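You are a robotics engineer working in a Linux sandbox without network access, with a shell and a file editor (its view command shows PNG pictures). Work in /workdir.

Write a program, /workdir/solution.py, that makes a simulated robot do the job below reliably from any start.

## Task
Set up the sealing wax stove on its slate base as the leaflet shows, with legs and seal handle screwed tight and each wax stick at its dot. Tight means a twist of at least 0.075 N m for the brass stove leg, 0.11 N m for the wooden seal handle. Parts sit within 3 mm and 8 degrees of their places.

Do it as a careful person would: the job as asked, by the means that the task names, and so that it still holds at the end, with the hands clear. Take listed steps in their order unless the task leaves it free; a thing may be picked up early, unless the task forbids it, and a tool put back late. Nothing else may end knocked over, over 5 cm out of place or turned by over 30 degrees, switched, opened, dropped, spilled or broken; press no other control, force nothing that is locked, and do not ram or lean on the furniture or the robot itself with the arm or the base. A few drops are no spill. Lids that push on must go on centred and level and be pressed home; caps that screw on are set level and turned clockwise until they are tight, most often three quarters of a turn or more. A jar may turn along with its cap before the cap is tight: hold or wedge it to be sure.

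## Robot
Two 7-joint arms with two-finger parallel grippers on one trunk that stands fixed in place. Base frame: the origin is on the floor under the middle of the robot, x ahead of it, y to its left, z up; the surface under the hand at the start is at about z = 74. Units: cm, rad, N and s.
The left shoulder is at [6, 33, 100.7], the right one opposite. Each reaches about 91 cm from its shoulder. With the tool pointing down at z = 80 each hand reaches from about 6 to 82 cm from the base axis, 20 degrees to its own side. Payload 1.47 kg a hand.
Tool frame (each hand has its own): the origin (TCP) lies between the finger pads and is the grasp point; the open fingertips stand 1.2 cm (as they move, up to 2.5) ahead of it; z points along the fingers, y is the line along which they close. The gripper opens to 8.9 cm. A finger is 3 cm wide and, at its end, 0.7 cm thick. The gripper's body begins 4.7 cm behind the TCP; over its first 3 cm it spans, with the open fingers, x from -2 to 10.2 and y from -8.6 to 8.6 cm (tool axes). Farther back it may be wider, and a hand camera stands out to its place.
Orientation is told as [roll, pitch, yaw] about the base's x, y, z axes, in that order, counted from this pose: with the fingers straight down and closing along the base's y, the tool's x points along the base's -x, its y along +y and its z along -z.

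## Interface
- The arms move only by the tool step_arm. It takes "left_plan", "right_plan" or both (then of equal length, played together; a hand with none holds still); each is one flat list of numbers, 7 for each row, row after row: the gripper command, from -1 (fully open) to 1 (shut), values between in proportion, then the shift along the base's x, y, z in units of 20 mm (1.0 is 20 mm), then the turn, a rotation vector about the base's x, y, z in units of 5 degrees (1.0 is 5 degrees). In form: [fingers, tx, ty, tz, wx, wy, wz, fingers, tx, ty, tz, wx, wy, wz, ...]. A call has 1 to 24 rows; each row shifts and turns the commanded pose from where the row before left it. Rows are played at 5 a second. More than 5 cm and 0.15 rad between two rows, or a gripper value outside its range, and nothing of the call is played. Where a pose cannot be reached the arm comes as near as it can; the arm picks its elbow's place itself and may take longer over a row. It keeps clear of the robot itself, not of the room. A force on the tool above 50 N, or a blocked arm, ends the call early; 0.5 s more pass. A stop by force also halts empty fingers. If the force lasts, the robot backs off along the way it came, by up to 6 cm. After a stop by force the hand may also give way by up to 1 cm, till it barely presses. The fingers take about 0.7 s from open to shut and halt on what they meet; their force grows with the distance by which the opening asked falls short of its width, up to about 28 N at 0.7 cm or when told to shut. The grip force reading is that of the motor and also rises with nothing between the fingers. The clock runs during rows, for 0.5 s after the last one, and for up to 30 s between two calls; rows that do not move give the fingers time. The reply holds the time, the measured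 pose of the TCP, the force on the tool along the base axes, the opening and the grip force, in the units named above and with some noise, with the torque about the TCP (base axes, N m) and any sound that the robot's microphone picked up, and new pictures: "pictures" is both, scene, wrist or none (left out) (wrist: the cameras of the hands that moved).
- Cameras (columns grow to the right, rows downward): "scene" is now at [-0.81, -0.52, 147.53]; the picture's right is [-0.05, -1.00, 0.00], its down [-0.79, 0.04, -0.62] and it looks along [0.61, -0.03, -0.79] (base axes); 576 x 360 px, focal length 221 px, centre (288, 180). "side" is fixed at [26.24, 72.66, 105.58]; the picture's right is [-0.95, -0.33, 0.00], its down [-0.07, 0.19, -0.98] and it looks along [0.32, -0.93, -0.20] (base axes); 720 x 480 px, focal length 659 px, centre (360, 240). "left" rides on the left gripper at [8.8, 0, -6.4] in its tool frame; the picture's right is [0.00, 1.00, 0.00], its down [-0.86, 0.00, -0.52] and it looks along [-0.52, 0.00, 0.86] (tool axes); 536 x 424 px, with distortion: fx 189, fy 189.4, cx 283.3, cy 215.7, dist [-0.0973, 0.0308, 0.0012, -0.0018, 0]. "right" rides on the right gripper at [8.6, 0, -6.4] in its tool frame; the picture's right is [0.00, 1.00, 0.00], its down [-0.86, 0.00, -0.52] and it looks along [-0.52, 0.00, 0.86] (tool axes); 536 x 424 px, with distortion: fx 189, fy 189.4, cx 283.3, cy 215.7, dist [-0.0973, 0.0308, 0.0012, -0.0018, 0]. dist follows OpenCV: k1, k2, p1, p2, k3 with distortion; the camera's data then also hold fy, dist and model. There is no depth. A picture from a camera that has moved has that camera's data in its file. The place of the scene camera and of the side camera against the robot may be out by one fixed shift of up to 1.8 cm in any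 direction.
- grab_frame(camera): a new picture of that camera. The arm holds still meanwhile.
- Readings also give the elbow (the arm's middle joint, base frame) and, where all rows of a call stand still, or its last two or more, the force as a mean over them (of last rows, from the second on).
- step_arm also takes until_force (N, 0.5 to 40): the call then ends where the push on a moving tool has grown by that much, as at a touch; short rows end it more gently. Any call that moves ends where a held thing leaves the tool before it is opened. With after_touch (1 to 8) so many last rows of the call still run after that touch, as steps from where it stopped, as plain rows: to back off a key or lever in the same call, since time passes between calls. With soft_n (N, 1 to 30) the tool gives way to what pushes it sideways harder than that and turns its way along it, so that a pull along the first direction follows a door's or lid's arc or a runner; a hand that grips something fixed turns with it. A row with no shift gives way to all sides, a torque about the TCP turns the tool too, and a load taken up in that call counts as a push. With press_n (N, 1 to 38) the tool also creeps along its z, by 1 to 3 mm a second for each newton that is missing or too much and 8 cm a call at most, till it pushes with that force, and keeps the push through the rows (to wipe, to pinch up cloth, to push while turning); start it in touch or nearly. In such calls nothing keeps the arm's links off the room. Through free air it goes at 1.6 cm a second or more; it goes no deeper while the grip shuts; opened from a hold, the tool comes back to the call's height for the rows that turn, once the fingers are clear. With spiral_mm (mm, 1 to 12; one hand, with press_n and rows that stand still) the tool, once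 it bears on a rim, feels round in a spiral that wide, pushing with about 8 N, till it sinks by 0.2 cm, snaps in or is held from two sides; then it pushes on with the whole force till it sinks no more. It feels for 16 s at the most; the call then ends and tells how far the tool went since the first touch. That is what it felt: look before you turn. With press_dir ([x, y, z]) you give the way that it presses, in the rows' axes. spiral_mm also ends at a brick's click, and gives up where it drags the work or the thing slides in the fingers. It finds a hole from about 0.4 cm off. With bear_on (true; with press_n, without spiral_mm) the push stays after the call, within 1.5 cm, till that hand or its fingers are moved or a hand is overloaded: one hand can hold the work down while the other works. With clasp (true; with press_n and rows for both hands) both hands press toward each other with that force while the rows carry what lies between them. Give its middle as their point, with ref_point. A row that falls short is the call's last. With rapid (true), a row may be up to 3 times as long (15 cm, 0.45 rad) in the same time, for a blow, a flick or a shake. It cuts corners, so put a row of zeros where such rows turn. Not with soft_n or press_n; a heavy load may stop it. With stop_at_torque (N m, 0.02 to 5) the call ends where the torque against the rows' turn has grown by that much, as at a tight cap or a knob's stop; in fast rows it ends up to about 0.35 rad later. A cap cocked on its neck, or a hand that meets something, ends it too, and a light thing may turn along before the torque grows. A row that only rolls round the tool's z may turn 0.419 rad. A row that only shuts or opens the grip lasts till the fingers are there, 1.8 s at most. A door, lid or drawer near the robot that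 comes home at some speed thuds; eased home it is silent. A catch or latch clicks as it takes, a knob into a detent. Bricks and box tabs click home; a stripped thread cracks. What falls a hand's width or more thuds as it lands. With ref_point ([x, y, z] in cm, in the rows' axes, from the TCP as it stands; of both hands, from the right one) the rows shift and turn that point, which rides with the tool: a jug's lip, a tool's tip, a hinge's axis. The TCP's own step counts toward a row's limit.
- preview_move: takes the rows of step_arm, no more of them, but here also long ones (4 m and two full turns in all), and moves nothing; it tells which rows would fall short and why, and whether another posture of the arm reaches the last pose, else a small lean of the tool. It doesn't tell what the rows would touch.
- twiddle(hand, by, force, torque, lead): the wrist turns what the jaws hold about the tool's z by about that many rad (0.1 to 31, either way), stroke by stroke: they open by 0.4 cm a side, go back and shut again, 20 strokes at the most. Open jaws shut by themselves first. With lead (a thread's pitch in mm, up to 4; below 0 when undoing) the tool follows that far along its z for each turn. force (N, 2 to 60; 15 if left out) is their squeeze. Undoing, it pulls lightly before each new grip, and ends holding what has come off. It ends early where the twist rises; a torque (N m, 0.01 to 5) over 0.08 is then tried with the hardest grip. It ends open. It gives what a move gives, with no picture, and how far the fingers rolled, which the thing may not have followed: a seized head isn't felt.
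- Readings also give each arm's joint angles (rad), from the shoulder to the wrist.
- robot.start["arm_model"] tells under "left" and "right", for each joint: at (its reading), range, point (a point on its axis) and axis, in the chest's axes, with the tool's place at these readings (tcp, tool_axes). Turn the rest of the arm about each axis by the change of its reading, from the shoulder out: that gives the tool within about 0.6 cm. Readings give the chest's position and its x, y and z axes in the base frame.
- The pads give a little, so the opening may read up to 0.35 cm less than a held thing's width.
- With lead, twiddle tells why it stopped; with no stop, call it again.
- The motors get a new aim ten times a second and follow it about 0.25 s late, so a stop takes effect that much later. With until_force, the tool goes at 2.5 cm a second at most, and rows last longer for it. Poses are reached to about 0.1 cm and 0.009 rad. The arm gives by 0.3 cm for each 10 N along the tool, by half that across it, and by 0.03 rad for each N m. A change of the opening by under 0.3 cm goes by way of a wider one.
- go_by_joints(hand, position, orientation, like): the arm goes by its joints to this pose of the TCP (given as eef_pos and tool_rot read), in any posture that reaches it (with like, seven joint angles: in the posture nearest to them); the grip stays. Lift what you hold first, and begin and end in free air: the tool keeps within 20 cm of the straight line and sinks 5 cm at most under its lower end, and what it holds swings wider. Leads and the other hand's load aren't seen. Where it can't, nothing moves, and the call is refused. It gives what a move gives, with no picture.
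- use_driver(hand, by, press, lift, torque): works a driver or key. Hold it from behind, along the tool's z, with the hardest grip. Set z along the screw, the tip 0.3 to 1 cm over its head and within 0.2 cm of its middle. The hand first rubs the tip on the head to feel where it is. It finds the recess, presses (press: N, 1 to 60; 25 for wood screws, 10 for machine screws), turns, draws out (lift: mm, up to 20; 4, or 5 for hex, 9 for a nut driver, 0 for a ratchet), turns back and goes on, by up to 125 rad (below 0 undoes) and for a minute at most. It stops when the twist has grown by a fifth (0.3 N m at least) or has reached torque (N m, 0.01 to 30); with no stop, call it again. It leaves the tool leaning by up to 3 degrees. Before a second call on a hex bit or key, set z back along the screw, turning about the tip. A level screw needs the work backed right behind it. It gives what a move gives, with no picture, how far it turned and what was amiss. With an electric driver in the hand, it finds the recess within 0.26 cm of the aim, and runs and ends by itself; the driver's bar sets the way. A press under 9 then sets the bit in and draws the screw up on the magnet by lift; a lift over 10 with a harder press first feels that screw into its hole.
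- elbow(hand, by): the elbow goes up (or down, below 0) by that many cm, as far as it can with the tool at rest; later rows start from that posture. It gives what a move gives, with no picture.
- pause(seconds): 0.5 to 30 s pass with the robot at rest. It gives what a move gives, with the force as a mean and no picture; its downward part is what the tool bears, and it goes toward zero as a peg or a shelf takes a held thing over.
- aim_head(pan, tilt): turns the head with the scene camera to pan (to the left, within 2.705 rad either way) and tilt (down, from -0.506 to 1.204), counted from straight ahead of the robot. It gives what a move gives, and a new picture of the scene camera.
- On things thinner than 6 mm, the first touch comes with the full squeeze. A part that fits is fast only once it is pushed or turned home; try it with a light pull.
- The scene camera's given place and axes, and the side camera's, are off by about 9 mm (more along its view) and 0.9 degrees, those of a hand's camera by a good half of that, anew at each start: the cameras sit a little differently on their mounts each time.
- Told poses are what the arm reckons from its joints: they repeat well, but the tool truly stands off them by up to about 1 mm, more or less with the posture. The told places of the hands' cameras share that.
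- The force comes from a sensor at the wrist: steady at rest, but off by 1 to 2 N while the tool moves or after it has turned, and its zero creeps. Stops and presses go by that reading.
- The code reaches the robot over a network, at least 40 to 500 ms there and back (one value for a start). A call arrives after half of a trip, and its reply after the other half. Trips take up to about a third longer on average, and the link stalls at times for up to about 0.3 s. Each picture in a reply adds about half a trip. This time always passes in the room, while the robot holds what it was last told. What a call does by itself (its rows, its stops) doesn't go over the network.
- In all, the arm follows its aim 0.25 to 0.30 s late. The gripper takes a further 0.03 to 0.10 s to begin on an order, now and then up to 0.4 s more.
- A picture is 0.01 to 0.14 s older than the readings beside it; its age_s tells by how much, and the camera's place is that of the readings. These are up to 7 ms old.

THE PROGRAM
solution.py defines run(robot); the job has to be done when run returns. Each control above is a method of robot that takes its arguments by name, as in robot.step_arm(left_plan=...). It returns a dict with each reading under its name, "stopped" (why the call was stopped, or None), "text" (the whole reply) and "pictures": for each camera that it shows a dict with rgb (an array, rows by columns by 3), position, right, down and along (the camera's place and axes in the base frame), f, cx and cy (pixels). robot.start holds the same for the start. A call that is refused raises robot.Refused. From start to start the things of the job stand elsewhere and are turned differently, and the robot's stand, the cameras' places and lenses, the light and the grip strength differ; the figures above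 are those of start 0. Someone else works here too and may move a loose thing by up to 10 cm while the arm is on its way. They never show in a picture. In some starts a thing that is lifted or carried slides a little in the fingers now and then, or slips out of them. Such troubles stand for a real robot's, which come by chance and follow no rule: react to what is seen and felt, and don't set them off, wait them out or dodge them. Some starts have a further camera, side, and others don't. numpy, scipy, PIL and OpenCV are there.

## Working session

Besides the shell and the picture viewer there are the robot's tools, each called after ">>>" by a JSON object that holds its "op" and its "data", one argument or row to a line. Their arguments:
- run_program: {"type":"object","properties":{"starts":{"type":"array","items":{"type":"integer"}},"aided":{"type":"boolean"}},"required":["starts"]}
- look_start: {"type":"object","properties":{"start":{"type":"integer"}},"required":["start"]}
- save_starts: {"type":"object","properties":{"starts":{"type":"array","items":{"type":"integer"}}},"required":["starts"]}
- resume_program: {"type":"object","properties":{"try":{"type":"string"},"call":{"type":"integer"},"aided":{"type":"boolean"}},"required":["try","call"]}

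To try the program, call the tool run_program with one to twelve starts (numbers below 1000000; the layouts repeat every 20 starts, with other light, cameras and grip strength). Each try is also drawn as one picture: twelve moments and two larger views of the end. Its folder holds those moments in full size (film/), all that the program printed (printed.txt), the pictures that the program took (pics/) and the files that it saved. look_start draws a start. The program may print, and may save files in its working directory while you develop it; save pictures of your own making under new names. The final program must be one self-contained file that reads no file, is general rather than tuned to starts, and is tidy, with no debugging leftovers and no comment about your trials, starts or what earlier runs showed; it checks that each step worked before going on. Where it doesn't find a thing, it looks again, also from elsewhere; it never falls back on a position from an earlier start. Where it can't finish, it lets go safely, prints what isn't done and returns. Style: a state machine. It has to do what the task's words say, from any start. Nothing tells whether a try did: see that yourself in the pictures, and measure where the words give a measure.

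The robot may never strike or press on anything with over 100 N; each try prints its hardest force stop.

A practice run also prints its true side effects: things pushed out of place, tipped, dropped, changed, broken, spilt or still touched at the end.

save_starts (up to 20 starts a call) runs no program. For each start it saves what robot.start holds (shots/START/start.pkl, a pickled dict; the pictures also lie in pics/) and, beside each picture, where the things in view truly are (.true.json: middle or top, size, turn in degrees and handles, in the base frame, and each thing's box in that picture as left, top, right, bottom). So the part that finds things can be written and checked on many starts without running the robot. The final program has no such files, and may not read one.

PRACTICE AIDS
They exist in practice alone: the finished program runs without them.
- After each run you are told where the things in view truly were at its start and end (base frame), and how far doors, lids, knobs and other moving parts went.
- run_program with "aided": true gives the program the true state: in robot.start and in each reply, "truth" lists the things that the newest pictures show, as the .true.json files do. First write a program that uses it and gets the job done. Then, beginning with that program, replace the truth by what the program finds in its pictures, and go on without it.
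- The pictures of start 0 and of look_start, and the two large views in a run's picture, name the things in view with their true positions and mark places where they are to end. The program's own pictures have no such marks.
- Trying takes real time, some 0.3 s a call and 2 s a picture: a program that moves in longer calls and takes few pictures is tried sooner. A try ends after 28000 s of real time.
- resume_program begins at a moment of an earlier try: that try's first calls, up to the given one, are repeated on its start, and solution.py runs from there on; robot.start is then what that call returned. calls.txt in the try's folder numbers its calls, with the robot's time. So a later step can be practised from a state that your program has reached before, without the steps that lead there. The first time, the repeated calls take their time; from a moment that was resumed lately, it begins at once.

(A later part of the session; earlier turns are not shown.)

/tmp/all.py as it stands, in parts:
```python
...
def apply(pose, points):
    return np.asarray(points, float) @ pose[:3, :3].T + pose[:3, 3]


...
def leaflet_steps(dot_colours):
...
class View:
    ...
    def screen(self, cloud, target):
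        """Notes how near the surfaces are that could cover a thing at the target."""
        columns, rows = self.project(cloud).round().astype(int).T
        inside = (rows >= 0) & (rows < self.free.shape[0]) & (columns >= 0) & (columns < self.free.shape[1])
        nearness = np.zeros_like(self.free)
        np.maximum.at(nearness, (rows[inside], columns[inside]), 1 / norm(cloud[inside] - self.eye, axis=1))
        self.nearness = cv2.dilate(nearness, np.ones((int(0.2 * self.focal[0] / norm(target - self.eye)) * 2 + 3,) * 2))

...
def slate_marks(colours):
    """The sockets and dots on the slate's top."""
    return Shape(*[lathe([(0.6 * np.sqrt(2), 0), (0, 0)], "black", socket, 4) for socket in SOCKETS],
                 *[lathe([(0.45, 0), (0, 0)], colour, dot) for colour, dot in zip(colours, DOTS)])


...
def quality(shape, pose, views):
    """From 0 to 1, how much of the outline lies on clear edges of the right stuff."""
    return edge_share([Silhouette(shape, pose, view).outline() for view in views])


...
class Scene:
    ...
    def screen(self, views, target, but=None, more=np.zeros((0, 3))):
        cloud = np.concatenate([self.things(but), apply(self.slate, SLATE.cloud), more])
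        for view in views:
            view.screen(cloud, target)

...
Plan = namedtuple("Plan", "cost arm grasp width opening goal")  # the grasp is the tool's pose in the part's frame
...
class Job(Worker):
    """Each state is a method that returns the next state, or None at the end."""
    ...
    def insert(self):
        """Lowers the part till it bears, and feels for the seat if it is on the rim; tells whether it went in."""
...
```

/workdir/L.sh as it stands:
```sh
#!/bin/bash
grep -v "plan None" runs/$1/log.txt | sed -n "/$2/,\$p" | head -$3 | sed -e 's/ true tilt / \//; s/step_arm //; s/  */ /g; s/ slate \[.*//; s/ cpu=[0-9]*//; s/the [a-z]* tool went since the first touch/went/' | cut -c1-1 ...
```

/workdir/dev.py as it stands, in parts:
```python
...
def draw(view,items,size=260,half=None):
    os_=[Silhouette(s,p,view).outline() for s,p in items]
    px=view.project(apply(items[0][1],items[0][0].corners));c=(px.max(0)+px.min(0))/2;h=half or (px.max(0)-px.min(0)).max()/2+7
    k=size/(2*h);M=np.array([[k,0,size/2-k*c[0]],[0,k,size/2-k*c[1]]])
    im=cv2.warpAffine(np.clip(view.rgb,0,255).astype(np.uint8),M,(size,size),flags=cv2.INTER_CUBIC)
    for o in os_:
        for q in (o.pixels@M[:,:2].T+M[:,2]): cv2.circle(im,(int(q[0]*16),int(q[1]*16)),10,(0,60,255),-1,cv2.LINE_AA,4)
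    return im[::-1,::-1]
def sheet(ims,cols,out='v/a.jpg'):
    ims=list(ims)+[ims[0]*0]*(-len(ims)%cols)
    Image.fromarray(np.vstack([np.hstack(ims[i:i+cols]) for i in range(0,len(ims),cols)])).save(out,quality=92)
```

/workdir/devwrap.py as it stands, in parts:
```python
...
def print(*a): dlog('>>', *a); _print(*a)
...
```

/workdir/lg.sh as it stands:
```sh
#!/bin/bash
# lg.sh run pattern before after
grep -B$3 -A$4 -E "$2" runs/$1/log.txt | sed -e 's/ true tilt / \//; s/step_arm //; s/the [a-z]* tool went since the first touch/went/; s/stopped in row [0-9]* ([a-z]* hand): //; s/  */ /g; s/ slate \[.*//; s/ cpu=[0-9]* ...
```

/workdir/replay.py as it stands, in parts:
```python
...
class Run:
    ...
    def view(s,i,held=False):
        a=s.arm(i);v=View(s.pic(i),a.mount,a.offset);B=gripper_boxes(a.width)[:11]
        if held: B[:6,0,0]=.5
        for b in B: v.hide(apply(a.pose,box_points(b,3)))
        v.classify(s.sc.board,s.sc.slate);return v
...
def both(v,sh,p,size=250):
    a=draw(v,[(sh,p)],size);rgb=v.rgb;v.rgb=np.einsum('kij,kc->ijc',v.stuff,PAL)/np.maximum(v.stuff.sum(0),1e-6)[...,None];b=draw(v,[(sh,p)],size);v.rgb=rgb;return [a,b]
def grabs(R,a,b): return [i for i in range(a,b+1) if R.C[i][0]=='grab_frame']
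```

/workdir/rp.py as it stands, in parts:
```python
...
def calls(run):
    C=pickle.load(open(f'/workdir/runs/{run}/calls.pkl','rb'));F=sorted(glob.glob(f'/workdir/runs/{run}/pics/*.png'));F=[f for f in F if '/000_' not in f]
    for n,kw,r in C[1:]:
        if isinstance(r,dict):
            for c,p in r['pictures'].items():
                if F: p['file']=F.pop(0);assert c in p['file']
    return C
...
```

```bash
cd /workdir && cat src/50*.py; cat dev.py; cat devwrap.py | head -120; ls runs | tail -12
```

```text
# ---------------------------------------------------------------- the arms

class Chain:
    """An arm's kinematics."""

    def __init__(self, start, hand):
        model, axes = start["arm_model"][hand], np.array(start["chest axes"])
        chest = np.array(start["chest position"])
        self.at, self.limits = np.array(model["at"]), np.array(model["range"])
        self.points = np.array(model["point"]) @ axes + chest
        self.axes = np.array(model["axis"]) @ axes
        self.tool = frame(np.array(model["tcp"]) @ axes + chest,
                          Rotation.from_matrix((np.array(model["tool_axes"]) @ axes).T).as_rotvec())
        self.shoulder, self.sense = self.points[0], np.sign(self.axes[6] @ self.tool[:3, 2])
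        self.span = norm(self.points[3] - self.points[1]) + norm(self.points[5] - self.points[3])
        crank = apply(inv(self.tool), self.points[5])
        self.crank, self.drop = norm(crank[:2]), -crank[2]

    def forward(self, joints):
        pose, points, axes = np.eye(4), [], []
        for point, axis, angle in zip(self.points, self.axes, joints - self.at):
            points.append(apply(pose, point))
            axes.append(pose[:3, :3] @ axis)
            step = frame(turn=axis * angle)
            step[:3, 3] = point - apply(step, point)
            pose = pose @ step
        return pose @ self.tool, np.array(points), np.array(axes)

    def bearing(self, point):
        return np.arctan2(point[1] - self.shoulder[1], point[0] - self.shoulder[0])

    def shoulder_from(self, poses):
        return np.einsum("...i,...ij->j...", self.shoulder - poses[..., :3, 3], poses[..., :3, :3])

    def slack(self, poses):
        """How far the arm is from being stretched straight at these tool poses."""
        x, y, z = self.shoulder_from(poses)
        return self.span - np.hypot(np.hypot(x, y) - self.crank, z + self.drop)

    def twist(self, poses):
        """About how far the last joint is turned round the tool's z, with the elbow up."""
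        x, y, _ = self.shoulder_from(poses)
        return np.arctan2(y, -x)

    def posture(self, pose):
        """Joint angles that reach the pose with the elbow up, or None."""
        joints = np.array([self.bearing(apply(pose, (0, 0, -self.drop))) * self.axes[0, 2], 0.1, 0, 2, 0, 1,
                           self.twist(pose) * self.sense])
        free = [0, 1, 3, 4, 5, 6]
        for _ in range(30):
            now, points, axes = self.forward(joints)
            error = np.r_[(pose[:3, 3] - now[:3, 3]) / 30, turn_between(now, pose)]
            if norm(error) < 1e-3:
                inside = (joints > self.limits[:, 0] + 0.1) & (joints < self.limits[:, 1] - 0.1)
                return joints if inside.all() and abs(joints[4]) < 2 else None
            slope = np.c_[np.cross(axes, now[:3, 3] - points) / 30, axes].T[:, free]
            step = np.linalg.solve(slope.T @ slope + 1e-4 * np.eye(6), slope.T @ error)
            joints[free] += step * min(1, 0.5 / abs(step).max())
        return None


class Arm:
    """One arm: its readings, its camera and its moves."""

    def __init__(self, robot, hand):
        self.robot, self.hand, self.reply = robot, hand, robot.start
        self.side = 1 if hand == "left" else -1
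        self.chain = Chain(robot.start, hand)
        self.mount, self.offset = np.eye(4), np.zeros(3)
        self.grip = -1.0
        self.lag = np.eye(4)  # from the measured pose to the commanded one

    def read(self, name):
        return np.array(self.reply[f"{self.hand}_{name}"], float)

    @property
    def pose(self):
        turn = Rotation.from_euler("xyz", self.read("tool_rot")).as_rotvec()
        return frame(self.read("eef_pos") + self.offset, turn) @ TOOL_DOWN

    @property
    def aim(self):
        return self.pose @ self.lag

    @aim.setter
    def aim(self, pose):
        self.lag = inv(self.pose) @ pose

    @property
    def width(self):
        return float(self.read("gripper_width"))

    def hand_points(self):
        return apply(self.pose, np.concatenate([box_points(box, 9) for box in gripper_boxes(self.width)]))

    def call(self, control, **arguments):
        try:
            self.reply = getattr(self.robot, control)(**arguments)
        except self.robot.Refused as refusal:
            raise Setback(f"{control} was refused: {refusal}") from refusal
        self.aim = self.pose
        return self.reply["stopped"] or ""

    def follow(self, poses, **options):
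        """Goes through the poses; tells why it was stopped, if it was."""
        for first in range(0, len(poses), 24):
            batch = poses[first:first + 24]
            rows = [np.r_[self.grip, (b[:3, 3] - a[:3, 3]) / 2, turn_between(a, b) / (5 * DEG)]
                    for a, b in zip([self.aim] + batch, batch)]
            stopped = self.call("step_arm", **{f"{self.hand}_plan": np.ravel(rows).tolist()}, **options)
            if stopped:
                return stopped
            if "press_n" not in options and "now the measured one" not in self.reply["text"]:
                self.aim = batch[-1]
        return ""

    def go(self, poses):
        """Goes through the poses in free air."""
        stopped = self.follow(poses)
        if stopped:
            raise Setback(stopped)
        if norm(self.pose[:3, 3] - poses[-1][:3, 3]) > 1.5 or norm(turn_between(self.pose, poses[-1])) > 0.1:
            raise Setback(f"the {self.hand} hand fell short")

    def move(self, pose, stride=3.0):
        self.go(line(self.aim, pose, stride))

    def settle(self, pose):
        """Goes to a pose as exactly as the joints allow."""
        self.move(pose, 1.5)
        if norm(pose[:2, 3] - self.pose[:2, 3]) > 0.11:
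            self.aim = nudged(self.aim, 0.6 * (self.pose[:3, 3] - pose[:3, 3]))
            self.move(pose)

    def feel(self, way, stride=0.15, force=3):
        """Shifts the tool slowly till it meets something; tells whether it did."""
        start = self.aim
        stopped = self.follow(line(start, nudged(start, way), stride), until_force=force)
        if stopped and "as was asked" not in stopped:
            raise Setback(stopped)
        if stopped:
            self.aim = nudged(start, way * (way @ (self.pose - start)[:3, 3]) / (way @ way))
        return bool(stopped)

    def spiral(self, millimetres):
        self.follow([self.aim] * 2, press_n=6, spiral_mm=millimetres)

    def spread(self, width):
        """Sets the opening for the moves to come."""
        self.grip = float(np.clip(1 - 2 * width / FULL_WIDTH, -1, 1))

    def fingers(self, width):
        self.spread(width)
        self.follow([self.aim] * 2)

    def swing_to(self, pose, joints):
        """Goes to a pose by the joints; tells whether the robot agreed to."""
        angles = Rotation.from_matrix((pose @ TOOL_DOWN)[:3, :3]).as_euler("xyz")
        try:
            stopped = self.call("go_by_joints", hand=self.hand, position=(pose[:3, 3] - self.offset).tolist(),
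                                orientation=angles.tolist(), like=joints.tolist())
        except Setback:
            return False
        if stopped:
            raise Setback(stopped)
        self.aim = pose
        return True

    def twiddle(self, by, **options):
        """Turns what is between the fingers; tells how far, and whether the twist rose to the torque."""
        self.call("twiddle", hand=self.hand, by=by, force=20, **options)
        self.spread(self.width)
        return abs(float(self.reply["fingers rolled"])), "rose to the torque" in self.reply["text"]

    def in_reach(self, pose):
        inward = -yaw(self.chain.bearing(pose[:3, 3]))[:3, 0]
        return nudged(pose, 1.1 * inward * max(0, 0.8 - self.chain.slack(pose)))

    def ways_to(self, pose, bows):
        """Rows of poses to a goal, bowed toward the robot; the wrist turns the way round that its range allows."""
        joints = self.chain.posture(self.in_reach(pose))
        if joints is None:
            raise Setback(f"the {self.hand} arm cannot reach {pose[:3, 3].round()}")
        spin = ((joints[6] - self.read("joint angles")[6]) * self.chain.sense
                - self.chain.bearing(pose[:3, 3]) + self.chain.bearing(self.aim[:3, 3]))
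        straight = [self.aim] + line(self.aim, pose, 2, spin)
        bulge = np.sin(np.linspace(0, PI, len(straight)))
        return [[nudged(each, (-bow * part, 0, 0)) for each, part in zip(straight, bulge)] for bow in bows]

    def pointing(self, point, height, twist, lean=0.0, back=0.0):
        """A tool pose over a point, leaning toward the shoulder as far as reaching it needs."""
        for angle in np.arange(lean, 50 * DEG, 5 * DEG):
            pose = (frame(point) @ yaw(self.chain.bearing(point)) @ pitch(-angle) @ shift(z=height / np.cos(angle))
                    @ yaw(PI - twist) @ TOOL_DOWN @ shift(back))
            if self.chain.slack(pose) > 2:
                break
        return pose


def line(a, b, stride, spin=0.0):
    """Poses from a to b; the turn about the tool's z goes the way round that is nearest to spin."""
    lean = swing(a[:3, 2], b[:3, 2])
    twist = spin + wrap(turn_between(nudged(a, turn=lean), b) @ b[:3, 2] - spin)
    way = b[:3, 3] - a[:3, 3]
    count = int(max(norm(way) / stride, np.hypot(twist, norm(lean)) / 0.14)) + 1
    return [nudged(a, way * t, lean * t) @ yaw(twist * t) for t in np.arange(1, count + 1) / count]


def through(start, poses, stride=4.0):
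    return [pose for a, b in zip([start] + poses, poses) for pose in line(a, b, stride)]


import glob,pickle,time,sys
from PIL import Image
src=''.join(open(f).read() for f in sorted(glob.glob('/workdir/src/*.py')))
open('/tmp/all.py','w').write(src)
exec(compile(src,'/tmp/all.py','exec'))
np.set_printoptions(precision=2,suppress=True,linewidth=200)
def mkview(pic,tool,width,board,mount=np.eye(4)):
    v=View(pic,mount)
    for b in gripper_boxes(width)[:11]: v.hide(apply(tool,box_points(b+[[-.1],[.1]],3)))
    v.classify(board,board@SLATE_ON_BOARD);return v
def things(tr): return (tr['things'] if isinstance(tr,dict) else tr) or []
def draw(view,items,size=260,half=None):
    os_=[Silhouette(s,p,view).outline() for s,p in items]
    px=view.project(apply(items[0][1],items[0][0].corners));c=(px.max(0)+px.min(0))/2;h=half or (px.max(0)-px.min(0)).max()/2+7
    k=size/(2*h);M=np.array([[k,0,size/2-k*c[0]],[0,k,size/2-k*c[1]]])
    im=cv2.warpAffine(np.clip(view.rgb,0,255).astype(np.uint8),M,(size,size),flags=cv2.INTER_CUBIC)
    for o in os_:
        for q in (o.pixels@M[:,:2].T+M[:,2]): cv2.circle(im,(int(q[0]*16),int(q[1]*16)),10,(0,60,255),-1,cv2.LINE_AA,4)
    return im[::-1,::-1]
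def sheet(ims,cols,out='v/a.jpg'):
    ims=list(ims)+[ims[0]*0]*(-len(ims)%cols)
    Image.fromarray(np.vstack([np.hstack(ims[i:i+cols]) for i in range(0,len(ims),cols)])).save(out,quality=92)


# ======== DEV ONLY
import pickle, time, traceback
np.set_printoptions(precision=2, suppress=True, linewidth=200)
_LOG = []
def dlog(*a): _LOG.append(' '.join(str(x) for x in a))
_print = print
def print(*a): dlog('>>', *a); _print(*a)
class Rec:
    def __init__(s, robot):
        s.r, s.Refused, s.start, s.calls, s.t, s.truth = robot, robot.Refused, robot.start, [], 0, []
        s.note('start', {}, robot.start)
    def note(s, n, kw, r):
        if isinstance(r, dict):
            s.t = r.get('t', s.t); tr = r.get('truth')
            if tr and r.get('pictures'): s.truth = tr['things'] if isinstance(tr, dict) else tr
            extra = [l for l in r['text'].split('\n') if l and not l.startswith(('left_', 'right_', 'chest', 'head', 'truth', 't:', 'taken', 'stops so')) and 'joints allow' not in l and 'as was asked' not in l]
            if extra: dlog('     #%d' % len(s.calls), n, ' / '.join(extra).replace('; the commanded pose is now the measured one', '')[:260])
            r = {**r, 'pictures': {c: {k: v for k, v in p.items() if k != 'rgb'} for c, p in r['pictures'].items()}}
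        s.calls.append((n, kw, r))
    def __getattr__(s, n):
        def f(**kw):
            try: r = getattr(s.r, n)(**kw)
            except s.Refused as e:
                s.note(n, kw, str(e)); dlog('   REFUSED', n, e); raise
            s.note(n, kw, r); return r
        return f
def _terr(job, part):
    key = {'seal': 'brass seal'}.get(part.kind.name, part.kind.name); sh = part.kind.shape
    mid = (sh.corners.max(0) + sh.corners.min(0)) / 2
    b = job.scene.board[:3, 3]; off = b - [round(b[0] - 2.2) + 2.2, round(b[1]), 75.1]
    c = [(apply(part.pose @ tn, mid) - off - t['centre'], t) for t in job.robot.truth if key in t['name'] for tn in part.kind.turns]
    s = f'at {apply(part.pose, mid) - off} tilt {tilt(part.pose) / DEG:.1f}'
    if not c: return s
    e, t = min(c, key=lambda x: norm(x[0]))
    return s + f" err {e} true tilt {t['tilt']}" + ('' if sh.turned else f" dyaw {wrap((np.arctan2(part.pose[1, 0], part.pose[0, 0]) - t['yaw'] * DEG) * len(part.kind.turns)) / len(part.kind.turns) / DEG:.1f}")
def _after(cls, name, fn):
    old = getattr(cls, name)
    def new(self, *a, **k):
        r = old(self, *a, **k); fn(self, r, *a, **k); return r
    new.__name__ = name; setattr(cls, name, new)
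_SNAPS = []
def _snap(j):
    s = j.scene
    if not s or not s.parts: return None
    return dict(board=s.board, slate=s.slate, parts=[(p.pose, p.lost, p.done, p.tries, p.turned) for p in s.parts], part=j.part and s.parts.index(j.part), held=bool(j.held), grasp=j.grasp, hold_width=j.hold_width, side_up=j.side_up, arm=j.arms.index(j.arm), cal=[(a.mount, a.offset) for a in j.arms], plan=j.plan and (j.plan.cost, j.arms.index(j.plan.arm), *j.plan[2:]), misses=j.misses)
def _state(name):
    old = getattr(Job, name)
    def new(self):
        global _J; _J = self
        _SNAPS.append((len(self.robot.calls) - 1, name, _snap(self)))
        dlog(f'[{len(self.robot.calls) - 1}] t={self.robot.t:.0f} cpu={time.process_time():.0f} {name}', self.part.kind.name if self.part else ''); return old(self)
    setattr(Job, name, new)
for _n in 'find_table calibrate_cameras survey locate pick seat set_aside put_down regrip screw review recover finish'.split(): _state(_n)
_after(Job, 'find_parts', lambda j, r: [dlog('   ', p.kind.name, 'LOST' if p.lost else _terr(j, p)) for p in j.scene.parts if not p.done])
_after(Job, 'calibrate_cameras', lambda j, r: dlog('    slate', j.scene.slate[:3, 3], 'offset', j.arms[1].offset))
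def _q(p, vs, pose=None): return np.array([quality(p.kind.shape, p.pose if pose is None else pose, [v]) for v in vs])
_after(Scene, 'track', lambda s, r, p, vs: (p is _J.part or not r) and dlog('    track', p.kind.name, r, _q(p, vs), _terr(_J, p)))
_after(Scene, 'search', lambda s, r, p, vs, c, rad, *a: rad < 99 and dlog('    search', p.kind.name, r, _q(p, vs), _terr(_J, p)))
_after(Scene, 'seated', lambda s, r, p, vs: dlog('    seated', p.kind.name, r, _q(p, vs), 'off seat', p.pose[:3, 3] - (s.slate @ p.seat)[:3, 3], _terr(_J, p)))
_after(Job, 'measure_hold', lambda j, r, **k: dlog('    hold: vs plan', apply(inv(j.grasp), j.part.kind.shape.middle) - apply(inv(j.plan.grasp), j.part.kind.shape.middle), turn_between(inv(j.plan.grasp), inv(j.grasp)) / DEG, _terr(j, j.part), 'slate', j.scene.slate[:3, 3]))
_after(Job, 'side_view', lambda j, r, *a: dlog('    SIDE VIEW', r is not None))
_after(Job, 'insert', lambda j, r: dlog('    sunk', r, [n for n, k, _ in j.robot.calls[-4:] for n in [k.get('until_force')] if n], j.arm.pose[:3, 3] - j.seat_pose(0)[:3, 3], 'F', j.arm.read('ft_force')))
_pm = plan_move
def plan_move(scene, part, grip, arms, goals):
    t = time.time(); p = _pm(scene, part, grip, arms, goals)
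    dlog('    plan', p and f'{p.arm.hand} cost {p.cost:.2f} tcp {p.grasp[:3, 3]} lean {180 - tilt(p.grasp) / DEG:.0f} slant {180 - tilt(part.pose @ p.grasp) / DEG:.0f} open {p.opening:.1f} twist {p.arm.chain.twist(part.pose @ p.grasp):.1f}>{p.arm.chain.twist(p.goal @ p.grasp):.1f}', f'{time.time() - t:.1f}s'); return p
_run = run
def run(robot):
    rec = Rec(robot)
    try: _run(rec)
    except Exception: print(traceback.format_exc()[-900:])
    finally:
        pickle.dump(rec.calls, open('calls.pkl', 'wb')); pickle.dump(_SNAPS, open('snaps.pkl', 'wb')); open('log.txt', 'w').write('\n'.join(_LOG) + '\n')
012_start4
012_start42
012_start47
013_start15
014_start21
014_start23
014_start25
014_start26
014_start29
014_start30
014_start34
014_start38
```

```bash
cd /workdir && ./L.sh 014_start30 locate 30; python3 rp.py 014_start30 40 62
```

```text
[26] t=44 locate tea light
 search tea light False [0. 0.22] at [ 70.26 -23.13 75.88] tilt 90.0 err [ 31.96 -31.73 0.48] /21
 search tea light False [0. 0.22] at [ 70.26 -23.13 75.88] tilt 90.0 err [ 31.96 -31.73 0.48] /21
>> The tea light is not where it was; looking over the table.
[31] t=72 survey tea light
 track green wax stick False [0.68 0.33 0. 0. ] at [ 58.24 -41.99 78.85] tilt 0.0 err [0.04 0.01 0.05] /0 dyaw 0.0
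 tea light at [38.42 8.53 75.41] tilt 22.5 err [ 0.12 -0.07 0.01] /21
 stove leg at [60.69 0.41 78. ] tilt 0.0 err [-0.01 -0.09 0. ] /0
 stove leg at [60.76 5.44 78. ] tilt 0.0 err [ 0.06 -0.06 0. ] /0
 stove leg at [60.74 10.45 78. ] tilt 0.0 err [ 0.04 -0.05 -0. ] /0
 trivet at [48.1 8.9 75.7] tilt 0.0 err [ 0.09 -0.05 0. ] /0 dyaw -0.6
 melting spoon at [ 47.79 -29.55 75.75] tilt 5.0 err [-0.01 -0.05 0.05] /5 dyaw -0.4
 seal at [ 46.45 -38.7 76.4 ] tilt 0.0 err [-0.05 0. 0. ] /0 dyaw -1.2
 seal handle at [ 49.58 -46.84 78.45] tilt 0.0 err [-0.02 -0.04 0.05] /0
 red wax stick at [ 58.17 -35.02 78.85] tilt 0.0 err [-0.03 -0.02 0.05] /0 dyaw 0.0
 green wax stick at [ 58.28 -42.11 78.85] tilt 0.0 err [ 0.08 -0.11 0.05] /0 dyaw 0.0
[40] t=87 locate tea light
 search tea light True [0.94 0.95] at [38.36 8.54 75.27] tilt 23.0 err [ 0.06 -0.06 -0.13] /21
[44] t=96 pick tea light
 plan left cost 0.71 tcp [-0.72 0.19 3.11] lean 0 slant 23 open 5.2 twist -0.6>-0.2 0.6s
 track tea light False [0.94 0.95 0.27] at [38.36 8.54 75.27] tilt 23.0 err [ 0.06 -0.06 -0.13] /21
>> The tea light has moved.
[47] t=102 locate tea light
 search tea light True [0.71 0.92] at [38.34 8.52 75.41] tilt 21.0 err [ 0.04 -0.08 0.01] /21
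[53] t=110 pick tea light
 plan left cost 0.67 tcp [-0.65 0.37 3.11] lean 0 slant 21 open 5.2 twist -0.3>-0.2 1.0s
 track tea light False [0.71 0.92 0.29] at [38.34 8.52 75.41] tilt 21.0 err [ 0.04 -0.08 0.01] /21
>> The tea light has moved.
[56] t=116 locate tea light
 search tea light True [0.77 0.92] at [38.31 8.54 75.4 ] tilt 21.0 err [ 0.01 -0.06 -0. ] /21

40 grab_frame left
41 go_b l   t93 [36.01  8.54 88.  ] [ 0.1  0.  -0.2] F [0.1 0.1 0.1] w 8.88 
42 grab_frame left
43 go_b l   t96 [39.42  6.31 88.  ] [  0.   -0.1 114.4] F [ 0.1 -0.2  0.1] w 8.88 
44 grab_frame left
45 go_b l   t100 [36.05  8.94 88.39] [ -3.6  22.8 164.2] F [ 0.6 -0.4  0. ] w 8.88 
46 step l 5r [-0.   -0.   -9.47]  t102 [36.05  8.94 78.93] [ -3.7  22.8 164.1] F [0.2 0.  0.4] w 5.19 
47 grab_frame left
48 step l 4r [0.   0.   9.47]  t104 [36.09  8.89 88.45] [ -3.6  22.8 164.1] F [-0.1  0.   0.2] w 5.19 
49 go_b l   t105 [40.89  8.21 87.96] [ -0.2   0.  171.6] F [ 0.2 -0.2  0.2] w 5.19 
50 step l 2r [0. 0. 0.]  t106 [40.76  8.2  87.98] [  0.2   0.1 171.6] F [ 0.3 -0.6  0.2] w 8.88 
51 grab_frame left
52 go_b l   t110 [36.96  6.44 87.96] [-0.1  0.1 57.1] F [ 0.4 -0.3  0. ] w 8.88 
53 grab_frame left
54 go_b l   t114 [36.2   8.86 88.48] [-11.   18.  148.4] F [ 0.1 -0.3  0.2] w 8.88 
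55 step l 5r [ 0.    0.   -9.35]  t116 [36.2   8.93 79.15] [-11.   18.1 148.4] F [ 0.1 -0.3  0.2] w 5.19 
56 grab_frame left
57 step l 4r [0.   0.   9.35]  t118 [36.23  8.87 88.51] [-10.9  18.  148.3] F [ 0.1 -0.3  0.1] w 5.19 
58 go_b l   t119 [40.72  8.17 87.96] [ -0.1  -0.1 171.7] F [ 0.  -0.1  0.1] w 5.19 
59 step l 2r [0. 0. 0.]  t120 [40.71  8.17 87.96] [ -0.1  -0.1 171.7] F [-0.1 -0.3  0.2] w 8.88 
60 grab_frame left
61 go_b l   t124 [36.95  6.52 87.93] [ 0.  -0.1 57.2] F [ 0.1 -0.4  0.3] w 8.88 
62 grab_frame left
```

```bash
cd /workdir && cat >> replay.py <<'E'
class Snap(Run):
    """Snap(run).at(call) restores the job as it was at the last state entry at or before that call"""
    def __init__(s,run):
        s.C=rp.calls(run);s.start=s.C[0][2];s.Refused=Exception;s.S=pickle.load(open(f'/workdir/runs/{run}/snaps.pkl','rb'))
    def at(s,call,name=None):
        i,st,d=[x for x in s.S if x[0]<=call and x[2] and name in(None,x[1])][-1]
        j=s.job=Job(s);s.arms={a.hand:a for a in j.arms};sc=s.sc=j.scene=Scene(d['board']);sc.slate=d['slate']
        sc.marks=slate_marks(['red','green']);sc.parts=leaflet_steps(['red','green'])
        for p,e in zip(sc.parts,d['parts']): p.pose,p.lost,p.done,p.tries,p.turned=e
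        for a,c in zip(j.arms,d['cal']):
            a.mount,a.offset=c;a.reply=[r for n,k,r in s.C[:i+1] if isinstance(r,dict) and 't' in r][-1]
        j.arm=j.arms[d['arm']];j.part=None if d['part'] is None else sc.parts[d['part']];j.held=j.part if d['held'] else None
        j.grasp,j.hold_width,j.side_up,j.misses=d['grasp'],d['hold_width'],d['side_up'],d['misses']
        if d['plan']: j.plan=Plan(d['plan'][0],j.arms[d['plan'][1]],*d['plan'][2:])
        return j
E
cat > /tmp/a.py <<'E'
import sys;sys.path.insert(0,'/workdir')
from replay import *
ims=[]
for run,call,gs in(('014_start30',44,(42,44,47)),('014_start26',30,(28,30,33))):
    R=Snap(run);j=R.at(call)
    for g in gs:
        v=R.view(g);j.scene.screen([v],j.part.middle,j.part);ims+=both(v,j.part.kind.shape,j.part.pose,250);print(quality(j.part.kind.shape,j.part.pose,[v]))
sheet(ims,6)
E
python3 /tmp/a.py
```

```text
0.9391856290128201
0.9517648797343105
0.2714271421664674
0.9566226844115742
0.9501219037833569
0.20279122848585798
```

View /workdir/v/a.jpg

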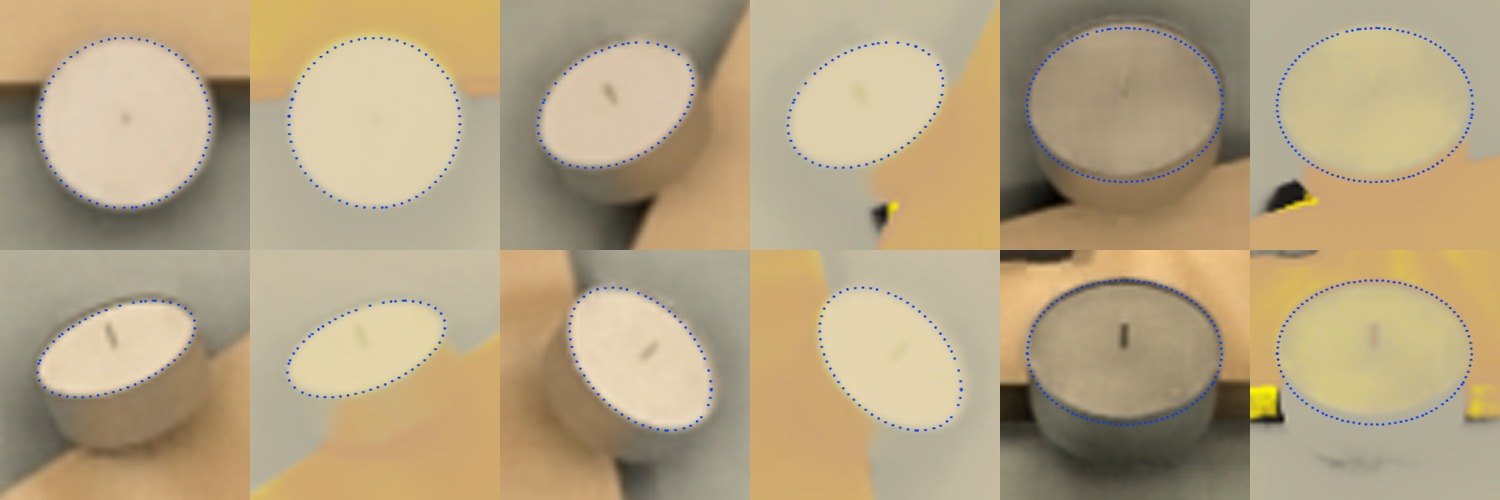

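```bash
cd /workdir && for d in runs/010_* runs/011_* runs/012_*; do echo "$(basename $d): $(grep -h '>>' $d/log.txt | cut -c4-90 | tr '\n' '|')"; done; ./lg.sh 014_start25 "did not come up" 8 6; ./lg.sh 014_start38 "has slipped" 8 8
```

```text
010_start1: Setback: the right camera does not show the slate clearly.|Setback: the right camera does not show the slate clearly.|Setback: the right camera does not show the slate clearly.|Setback: the right camera does not show the slate clearly.|Setback: the right camera does not show the slate clearly.|Setback: the right camera does not show the slate clearly.|Setback: the right camera does not show the slate clearly.|Setback: the right camera does not show the slate clearly.|Setback: the right camera does not show the slate clearly.|Setback: the right camera does not show the slate clearly.|Setback: the right camera does not show the slate clearly.|Setback: the right camera does not show the slate clearly.|Setback: the right camera does not show the slate clearly.|Setback: the right camera does not show the slate clearly.|Setback: the right camera does not show the slate clearly.|Setback: the right camera does not show the slate clearly.|Setback: the right camera does not show the slate clearly.|Setback: the right camera does not show the slate clearly.|Setback: the right camera does not show the slate clearly.|Setback: the right camera does not show the slate clearly.|Setback: the right camera does not show the slate clearly.|Setback: the right camera does not show the slate clearly.|Setback: the right camera does not show the slate clearly.|Setback: the right camera does not show the slate clearly.|Setback: the right camera does not show the slate clearly.|Setback: the right camera does not show the slate clearly.|Setback: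 the right camera does not show the slate clearly.|Setback: the right camera does not show the slate clearly.|Setback: the right camera does not show the slate clearly.|Setback: the right camera does not show the slate clearly.|Not done: the whole stove.|
010_start12: The stove is set up.|
010_start17: The stove is set up.|
010_start4: Setback: stopped in row 10 (left hand): the held thing left the tool; the commanded pos|The stove leg is not where it was; looking over the table.|The stove leg is not where it was; looking over the table.|Setback: stopped in row 3 (left hand): the force on the tool passed its limit at 50 N (|Setback: stopped in row 4 (right hand): the held thing left the tool; the commanded pos|The stove is set up.|
010_start7: The stove leg is not where it was; looking over the table.|Setback: the stove leg has slipped out of the fingers.|Setback: stopped in row 3 (right hand): the held thing left the tool; the commanded pos|The stove is set up.|
010_start8: The stove is set up.|
011_start1: The red wax stick did not go in.|Setback: the green wax stick did not come up with the fingers.|The stove is set up.|
011_start10: The stove is set up.|
011_start11: The stove is set up.|
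011_start3: Setback: the left arm cannot reach [ 37.  15. 101.].|The stove is set up.|
011_start5: The stove is set up.|
011_start6: The trivet has moved.|The stove is set up.|
012_start0: The stove is set up.|
012_start13: Setback: stopped in row 1 (left hand): the held thing left the tool; the commanded pose|The stove is set up.|
012_start14: Setback: there is no room to take hold of the melting spoon.|The stove is set up.|
012_start15: The stove is set up.|
012_start16: The stove is set up.|
012_start18: The stove is set up.|
012_start19: The stove is set up.|
012_start4: The stove is set up.|
012_start42: The stove is set up.|
012_start47: Setback: stopped in row 8 (left hand): the held thing left the tool; the commanded pose|The stove is set up.|
[43] t=87 recover tea light
[44] t=88 locate tea light
 seated tea light True [0.68 0.92] off seat [-0.01 -0.01 0.06] at [62.73 -4.16 77.41] tilt 0.0 err [0.03 0.04 0.11] /0
[50] t=97 locate stove leg
 search stove leg True [0.93 0.91] at [65.66 20.61 77.99] tilt 0.0 err [-0.04 0.11 -0.01] /0
[54] t=104 pick stove leg
 plan left cost 0.25 tcp [-0. 0. 5.5] lean 0 slant 0 open 2.8 twist -2.0>-2.1 0.1s
 track stove leg True [0.93 0.9 0.87] at [65.66 20.61 77.99] tilt 0.0 err [-0.04 0.11 -0.01] /0
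>> Setback: the stove leg did not come up with the fingers.
[64] t=120 recover stove leg
[64] t=120 locate stove leg
 search stove leg True [0.93 0.92] at [65.66 20.64 77.99] tilt 0.0 err [-0.04 0.14 -0.01] /0
[70] t=129 pick stove leg
 plan left cost 0.25 tcp [-0. 0. 5.5] lean 0 slant 0 open 2.8 twist -2.0>-2.1 0.1s
 track stove leg True [0.92 0.92 0.86] at [65.65 20.63 77.99] tilt 0.0 err [-0.05 0.13 -0.01] /0
[102] t=180 screw stove leg
 #103 twiddle fingers rolled: 18.5 / strokes: 7
 #104 twiddle fingers rolled: 0.192 / strokes: 2 / stopped: the twist at the wrist rose to the torque asked for
[106] t=263 locate stove leg
 search stove leg True [0.97 0.86] at [70.71 15.46 78. ] tilt 0.0 err [ 0.01 -0.04 0. ] /0
[112] t=274 pick stove leg
 plan left cost 1.40 tcp [-0.36 -0.1 5.45] lean 15 slant 15 open 2.8 twist -0.6>-0.6 0.1s
 track stove leg True [0.96 0.85 0.97] at [70.72 15.46 78. ] tilt 0.0 err [ 0.02 -0.04 0. ] /0
>> Setback: the stove leg has slipped in the fingers.
[120] t=286 recover stove leg
[120] t=286 put_down stove leg
[126] t=294 locate stove leg
 search stove leg True [0.93 0.95] at [66.31 12.97 78. ] tilt 0.0 err [ 0.01 -0.03 0. ] /0
[132] t=303 pick stove leg
 plan left cost 1.34 tcp [-0.37 0. 5.45] lean 15 slant 15 open 2.8 twist -0.4>-0.4 0.1s
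 track stove leg True [0.94 0.95 0.97] at [66.32 12.97 78. ] tilt 0.0 err [ 0.02 -0.03 -0. ] /0
[144] t=320 seat stove leg
```

```bash
cd /workdir && python3 rp.py 014_start25 57 64;python3 rp.py 014_start25 73 78; echo; python3 rp.py 014_start38 115 126; echo; ./lg.sh 011_start1 "did not come up" 4 2; cat dropwrap.py
```

```text
57 grab_frame left
58 step l 1r [ 0. -0.  0.]  t108 [65.7  20.61 84.54] [ -0.2   0.  -74.9] F [ 0.2 -0.7 -0.2] w 2.84 
59 step l 11r [ 0.   -0.   -3.65] {'until_force': 4} t111 [65.71 20.63 80.87] [ -0.3   0.  -74.9] F [-0.5  0.   0.1] w 2.84 
60 step l 2r [0. 0. 0.]  t113 [65.72 20.63 80.9 ] [ -0.2   0.  -74.9] F [-0.1 -0.1  0.5] w 1.44 
61 step l 5r [0. 0. 2.] {'until_force': 9} t115 [65.72 20.62 82.95] [ -0.1  -0.1 -74.9] F [1.2 0.3 1.3] w 0.6 
62 step l 14r [-0. -0. -2.] {'until_force': 3} t116 [65.72 20.62 82.95] [  0.   -0.1 -74.9] F [ 0.3 -0.2  0.7] w 0.6 STOP
63 step l 2r [0. 0. 0.]  t118 [65.72 20.62 82.96] [  0.   -0.1 -74.9] F [-0.2 -0.3 -0.2] w 2.2 
64 step l 4r [-0.    0.    3.61]  t120 [65.75 20.61 86.62] [  0.   -0.1 -74.9] F [-0.2 -0.1 -0.2] w 2.2 
73 grab_frame left
74 step l 1r [-0.01 -0.    0.  ]  t133 [65.7  20.61 84.51] [  0.    0.  -75.1] F [0. 0. 0.] w 2.84 
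75 step l 11r [ 0.   -0.   -3.65] {'until_force': 4} t136 [65.76 20.6  80.89] [  0.    0.  -75.1] F [0.  0.1 0. ] w 2.84 
76 step l 2r [0. 0. 0.]  t138 [65.75 20.6  80.9 ] [  0.    0.  -75.1] F [0.2 0.1 0.3] w 1.4 
77 step l 5r [0. 0. 2.] {'until_force': 9} t139 [65.73 20.6  82.91] [  0.    0.  -75.1] F [-0.3  0.3 -0.6] w 1.4 
78 step l 1r [0.   0.   1.21]  t140 [65.72 20.6  83.98] [ -0.1   0.  -75.1] F [-0.3  0.  -0.6] w 1.4 

115 grab_frame left
116 step l 1r [ 0.01 -0.01 -0.  ]  t279 [69.36 15.2  84.02] [   0.    14.9 -165.1] F [ 0.4 -0.4  0.2] w 2.79 
117 step l 11r [ 0.91  0.24 -3.5 ] {'until_force': 4} t282 [70.32 15.41 80.45] [  -0.1   14.9 -165.1] F [ 0.2 -0.2  0.1] w 2.79 
118 step l 2r [0. 0. 0.]  t283 [70.32 15.4  80.47] [  -0.1   14.9 -165.1] F [-0.4 -0.1  0. ] w 1.44 
119 step l 5r [0. 0. 2.] {'until_force': 9} t285 [70.29 15.31 82.47] [   0.    14.9 -165.1] F [-0.3  0.3  0.1] w 1.44 
120 step l 1r [0.   0.   1.52]  t286 [70.25 15.36 84.02] [   0.    14.9 -165.1] F [ 0.1  0.  -0.6] w 0.6 
121 step l 1r [0.   0.   1.22]  t287 [70.21 15.4  85.13] [  -0.1   14.8 -165.1] F [ 0.1  0.  -1. ] w 0.6 
122 step l 3r [-4.49 -2.45 -1.  ]  t288 [65.74 12.91 84.2 ] [   0.    14.9 -165.1] F [ 0.  -0.1 -0.8] w 0.6 
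123 step l 1r [ 0.    0.   -0.57]  t289 [65.79 12.9  83.68] [  -0.1   14.9 -165.1] F [ 0.1 -0.2 -0.3] w 0.6 
124 step l 19r [ 0.   0.  -4.5] {'until_force': 3} t291 [65.82 12.88 82.7 ] [   0.    15.  -165.1] F [ 0.3  0.  -0.1] w 0.6 STOP
125 step l 2r [0. 0. 0.]  t292 [65.82 12.88 82.69] [   0.    15.  -165.1] F [-0.1 -0.1 -0.3] w 2.19 
126 step l 4r [-0.92 -0.24  3.54]  t294 [64.8  12.62 86.14] [   0.    15.  -165.1] F [ 0.1 -0.1 -0.4] w 2.19 

 search green wax stick True [0.82 0.78] at [ 48.1 -42.09 78.85] tilt 0.0 err [-0.1 -0.09 0.05] /0 dyaw -11.6
[290] t=904 pick green wax stick
 plan right cost 0.04 tcp [-0. -0. 6.94] lean 0 slant 0 open 2.5 twist -0.0>0.1 0.0s
 track green wax stick True [0.81 0.77 0.78] at [ 48.11 -42.07 78.84] tilt 0.0 err [-0.09 -0.07 0.04] /0 dyaw -9.3
>> Setback: the green wax stick did not come up with the fingers.
[300] t=922 recover green wax stick
[300] t=922 locate green wax stick


# ======== DROP TEST ONLY
_go = Arm.go
_D = {}
def _drop_go(self, poses):
    j = _J
    if not _D:
        _D['rng'] = rng = np.random.default_rng(int(abs(self.robot.start['pictures']['scene']['position'][0]) * 1000) + 1)
        _D['parts'] = list(rng.choice(10, 3, replace=False, p=np.array([3, 1, 1, 1, 3, 3, 3, 3, 2, 2]) / 22)); _D['way'] = None
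    if j.held and self is j.arm and not j.aside and j.scene.parts.index(j.held) in _D['parts']:
        if _D['way'] is None: _D['way'] = _D['rng'].random() * (4 + norm((j.seat_pose(2) - self.pose)[:3, 3]))
        gone = np.cumsum([norm((b - a)[:3, 3]) for a, b in zip([self.aim] + poses, poses)])
        if gone[-1] > _D['way']:
            k = int(np.searchsorted(gone, _D['way'])) + 1
            _go(self, poses[:k]); _D['parts'].remove(j.scene.parts.index(j.held)); _D['way'] = None
            print('TEST DROP', j.held.kind.name, 'foot at', apply(inv(j.scene.slate), (self.pose @ inv(j.grasp))[:3, 3]).round(1))
            self.fingers(self.width + 0.8); self.fingers(0)
            raise Setback('test')
        _D['way'] -= gone[-1]
    _go(self, poses)
Arm.go = _drop_go
```

```bash
cd /workdir && ./lg.sh 014_start29 "no room" 14 1 | head -40; grep -n "pick red\|pick seal$" runs/014_start29/log.txt runs/014_start34/log.txt | cut -c1-80; ./L.sh 014_start34 "TEST DROP seal " 34
```

```text
 plan None 0.0s
 plan None 0.0s
 plan None 0.0s
 plan None 0.0s
 plan None 0.0s
 plan None 0.0s
 plan None 0.0s
 plan None 0.0s
 plan None 0.0s
 plan None 0.0s
 plan None 0.0s
 plan None 0.0s
 plan None 0.0s
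 plan None 0.0s
>> Setback: there is no room to take hold of the red wax stick.
[309] t=896 recover red wax stick
--
 plan None 0.0s
 plan None 0.0s
 plan None 0.0s
 plan None 0.0s
 plan None 0.0s
 plan None 0.0s
 plan None 0.0s
 plan None 0.0s
 plan None 0.0s
 plan None 0.0s
 plan None 0.0s
 plan None 0.0s
 plan None 0.0s
 plan None 0.0s
>> Setback: there is no room to take hold of the red wax stick.
[313] t=903 recover red wax stick
--
 plan None 0.0s
 plan None 0.0s
 plan None 0.0s
 plan None 0.0s
 plan None 0.0s
 plan None 0.0s
runs/014_start29/log.txt:98:[234] t=673 cpu=47 pick seal
runs/014_start29/log.txt:120:[287] t=858 cpu=53 pick red wax stick
runs/014_start29/log.txt:131:[309] t=896 cpu=55 pick red wax stick
runs/014_start29/log.txt:153:[313] t=903 cpu=56 pick red wax stick
runs/014_start29/log.txt:175:[317] t=912 cpu=58 pick red wax stick
runs/014_start29/log.txt:197:[321] t=919 cpu=59 pick red wax stick
runs/014_start29/log.txt:219:[325] t=925 cpu=61 pick red wax stick
runs/014_start29/log.txt:241:[329] t=934 cpu=62 pick red wax stick
runs/014_start29/log.txt:263:[333] t=941 cpu=64 pick red wax stick
runs/014_start29/log.txt:285:[337] t=948 cpu=65 pick red wax stick
runs/014_start34/log.txt:79:[191] t=516 cpu=41 pick seal
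runs/014_start34/log.txt:89:[213] t=548 cpu=44 pick seal
runs/014_start34/log.txt:122:[239] t=587 cpu=48 pick seal
runs/014_start34/log.txt:155:[265] t=627 cpu=51 pick seal
runs/014_start34/log.txt:188:[291] t=664 cpu=55 pick seal
runs/014_start34/log.txt:221:[317] t=704 cpu=59 pick seal
runs/014_start34/log.txt:254:[343] t=745 cpu=63 pick seal
runs/014_start34/log.txt:287:[369] t=782 cpu=68 pick seal
runs/014_start34/log.txt:320:[395] t=821 cpu=71 pick seal
>> TEST DROP seal foot at [ -5.8 -11.2 2.9]
>> Setback: test.
[202] t=530 recover seal
[203] t=532 locate seal
 search seal True [0.92 0.91] at [ 47.7 -14.4 76.14] tilt 125.0 err [-0. -0.1 0.04] /125 dyaw -0.1
[209] t=543 locate seal
 search seal True [0.97 0.86] at [ 47.73 -14.41 76.14] tilt 125.0 err [ 0.03 -0.11 0.04] /125 dyaw -1.1
[213] t=548 pick seal
 plan right cost 1.15 tcp [-1.81 0. 0.1 ] lean 120 slant 5 open 3.8 twist 1.8>2.4 0.0s
 track seal True [0.97 0.85 0.74] at [ 47.72 -14.42 76.14] tilt 125.0 err [ 0.02 -0.12 0.04] /125 dyaw -0.6
[220] t=560 set_aside seal
 SIDE VIEW True
 hold: vs plan [-0.01 0.09 0.05] [ 0. -0. -0.24] at [ 44.09 -16.14 78.61] tilt 124.9 err [-0.01 -0.04 0.01] /125 dyaw 0.1
[233] t=580 locate seal
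 search seal True [0.79 0.91] at [ 44.15 -16.27 76.14] tilt 125.0 err [ 0.05 -0.07 0.04] /125 dyaw 0.7
[239] t=587 pick seal
 plan right cost 1.15 tcp [-1.81 0. 0.1 ] lean 120 slant 5 open 3.8 twist -0.8>-0.5 0.0s
 track seal True [0.77 0.86 0.91] at [ 44.15 -16.32 76.15] tilt 125.0 err [ 0.05 -0.12 0.05] /125 dyaw 0.1
[246] t=600 set_aside seal
 SIDE VIEW True
 hold: vs plan [-0.38 -0.04 0.47] [ 0.09 9.73 -0.89] at [ 43.87 -16.3 78.09] tilt 134.7 err [-0.13 -0.3 -0.51] /125 dyaw 0.5
[259] t=618 locate seal
 search seal True [0.87 0.94] at [ 44.08 -16.03 76.14] tilt 125.0 err [-0.02 -0.03 0.04] /125 dyaw 0.5
[265] t=627 pick seal
 plan right cost 1.07 tcp [-1.81 0. 0.1 ] lean 120 slant 5 open 3.8 twist -0.5>-0.5 0.0s
 track seal True [0.85 0.9 0.9 ] at [ 44.08 -16.06 76.14] tilt 125.0 err [-0.02 -0.06 0.04] /125 dyaw 0.0
[272] t=639 set_aside seal
 SIDE VIEW True
 hold: vs plan [-0.3 -0.02 0.67] [-0. 11.9 0.03] at [ 43.95 -16.32 77.96] tilt 136.9 err [-0.05 -0.32 -0.64] /125 dyaw -0.6
[285] t=658 locate seal
 search seal True [0.94 0.84] at [ 44.09 -16.12 76.14] tilt 125.0 err [-0.01 -0.12 0.04] /125 dyaw -0.3
[291] t=664 pick seal
 plan right cost 1.15 tcp [-1.81 0. 0.1 ] lean 120 slant 5 open 3.8 twist -0.5>-0.5 0.0s
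 track seal True [0.91 0.82 0.88] at [ 44.09 -16.16 76.15] tilt 125.0 err [-0.01 -0.16 0.05] /125 dyaw -0.1
```

```bash
cd /workdir && cat > /tmp/a.py <<'E'
import sys;sys.path.insert(0,'/workdir')
from replay import *
R=Snap('014_start29');j=R.at(309,'pick');p=j.part
print(inv(j.scene.board)@p.pose, apply(inv(j.scene.board),p.middle))
ims=[draw(R.view(g),[(p.kind.shape,p.pose)],500,110) for g in grabs(R,303,309)[-2:]]
sheet(ims,2)
E
python3 /tmp/a.py; cat src/10*.py | sed -n 1,95p
```

```text
[[ -0.15  -0.99  -0.01   7.83]
 [ -0.03  -0.01   1.   -21.15]
 [ -0.99   0.15  -0.03   0.6 ]
 [  0.     0.     0.     1.  ]] [  7.78 -17.41   0.48]
"""Sets up the sealing wax stove in the order of its leaflet.

Lengths are in cm, angles in rad, and poses are 4 x 4 matrices in the robot's base frame.
Things are found by fitting their outlines to the pictures of the hand cameras, whose mounts
are first calibrated on the slate. The state machine at the end of the file does the job.
"""
import itertools
from collections import namedtuple
from dataclasses import dataclass

import cv2
import numpy as np
from numpy.linalg import inv, norm
from scipy.ndimage import gaussian_filter1d, maximum_filter1d
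from scipy.spatial import cKDTree
from scipy.spatial.transform import Rotation

PI = np.pi
DEG = PI / 180
UP = np.array([0.0, 0.0, 1.0])


class Setback(Exception):
    """Something did not work; the message says what."""


# ---------------------------------------------------------------- poses

def frame(place=(0, 0, 0), turn=(0, 0, 0)):
    pose = np.eye(4)
    pose[:3, :3] = cv2.Rodrigues(np.array(turn, float))[0]
    pose[:3, 3] = place
    return pose


def shift(x=0.0, y=0.0, z=0.0):
    return frame((x, y, z))


def roll(angle):
    return frame(turn=(angle, 0, 0))


def pitch(angle):
    return frame(turn=(0, angle, 0))


def yaw(angle):
    return frame(turn=(0, 0, angle))


def apply(pose, points):
    return np.asarray(points, float) @ pose[:3, :3].T + pose[:3, 3]


def nudged(pose, by=(0, 0, 0), turn=(0, 0, 0), about=None):
    """The pose turned about a point (its own origin by default) and shifted, in base axes."""
    about = pose[:3, 3] if about is None else np.asarray(about)
    return frame(about + by, turn) @ frame(-about) @ pose


def turn_between(a, b):
    return Rotation.from_matrix(b[:3, :3] @ a[:3, :3].T).as_rotvec()


def swing(a, b):
    """The shortest rotation vector that takes unit vector a to b."""
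    axis = np.cross(a, b)
    return axis / max(norm(axis), 1e-9) * np.arctan2(norm(axis), np.dot(a, b))


def tilt(pose):
    return float(np.arccos(np.clip(pose[2, 2], -1, 1)))


def wrap(angle):
    return (angle + PI) % (2 * PI) - PI


def circle(count):
    return np.arange(count) * 2 * PI / count


def grid(*axes):
    return np.stack(np.meshgrid(*axes, indexing="ij"), -1)


def within(points, pose, size):
    """Which points lie over or under a slab."""
    return (abs(apply(inv(pose), points)[..., :2]) < size[:2] / 2).all(-1)


TOOL_DOWN = pitch(PI)
```

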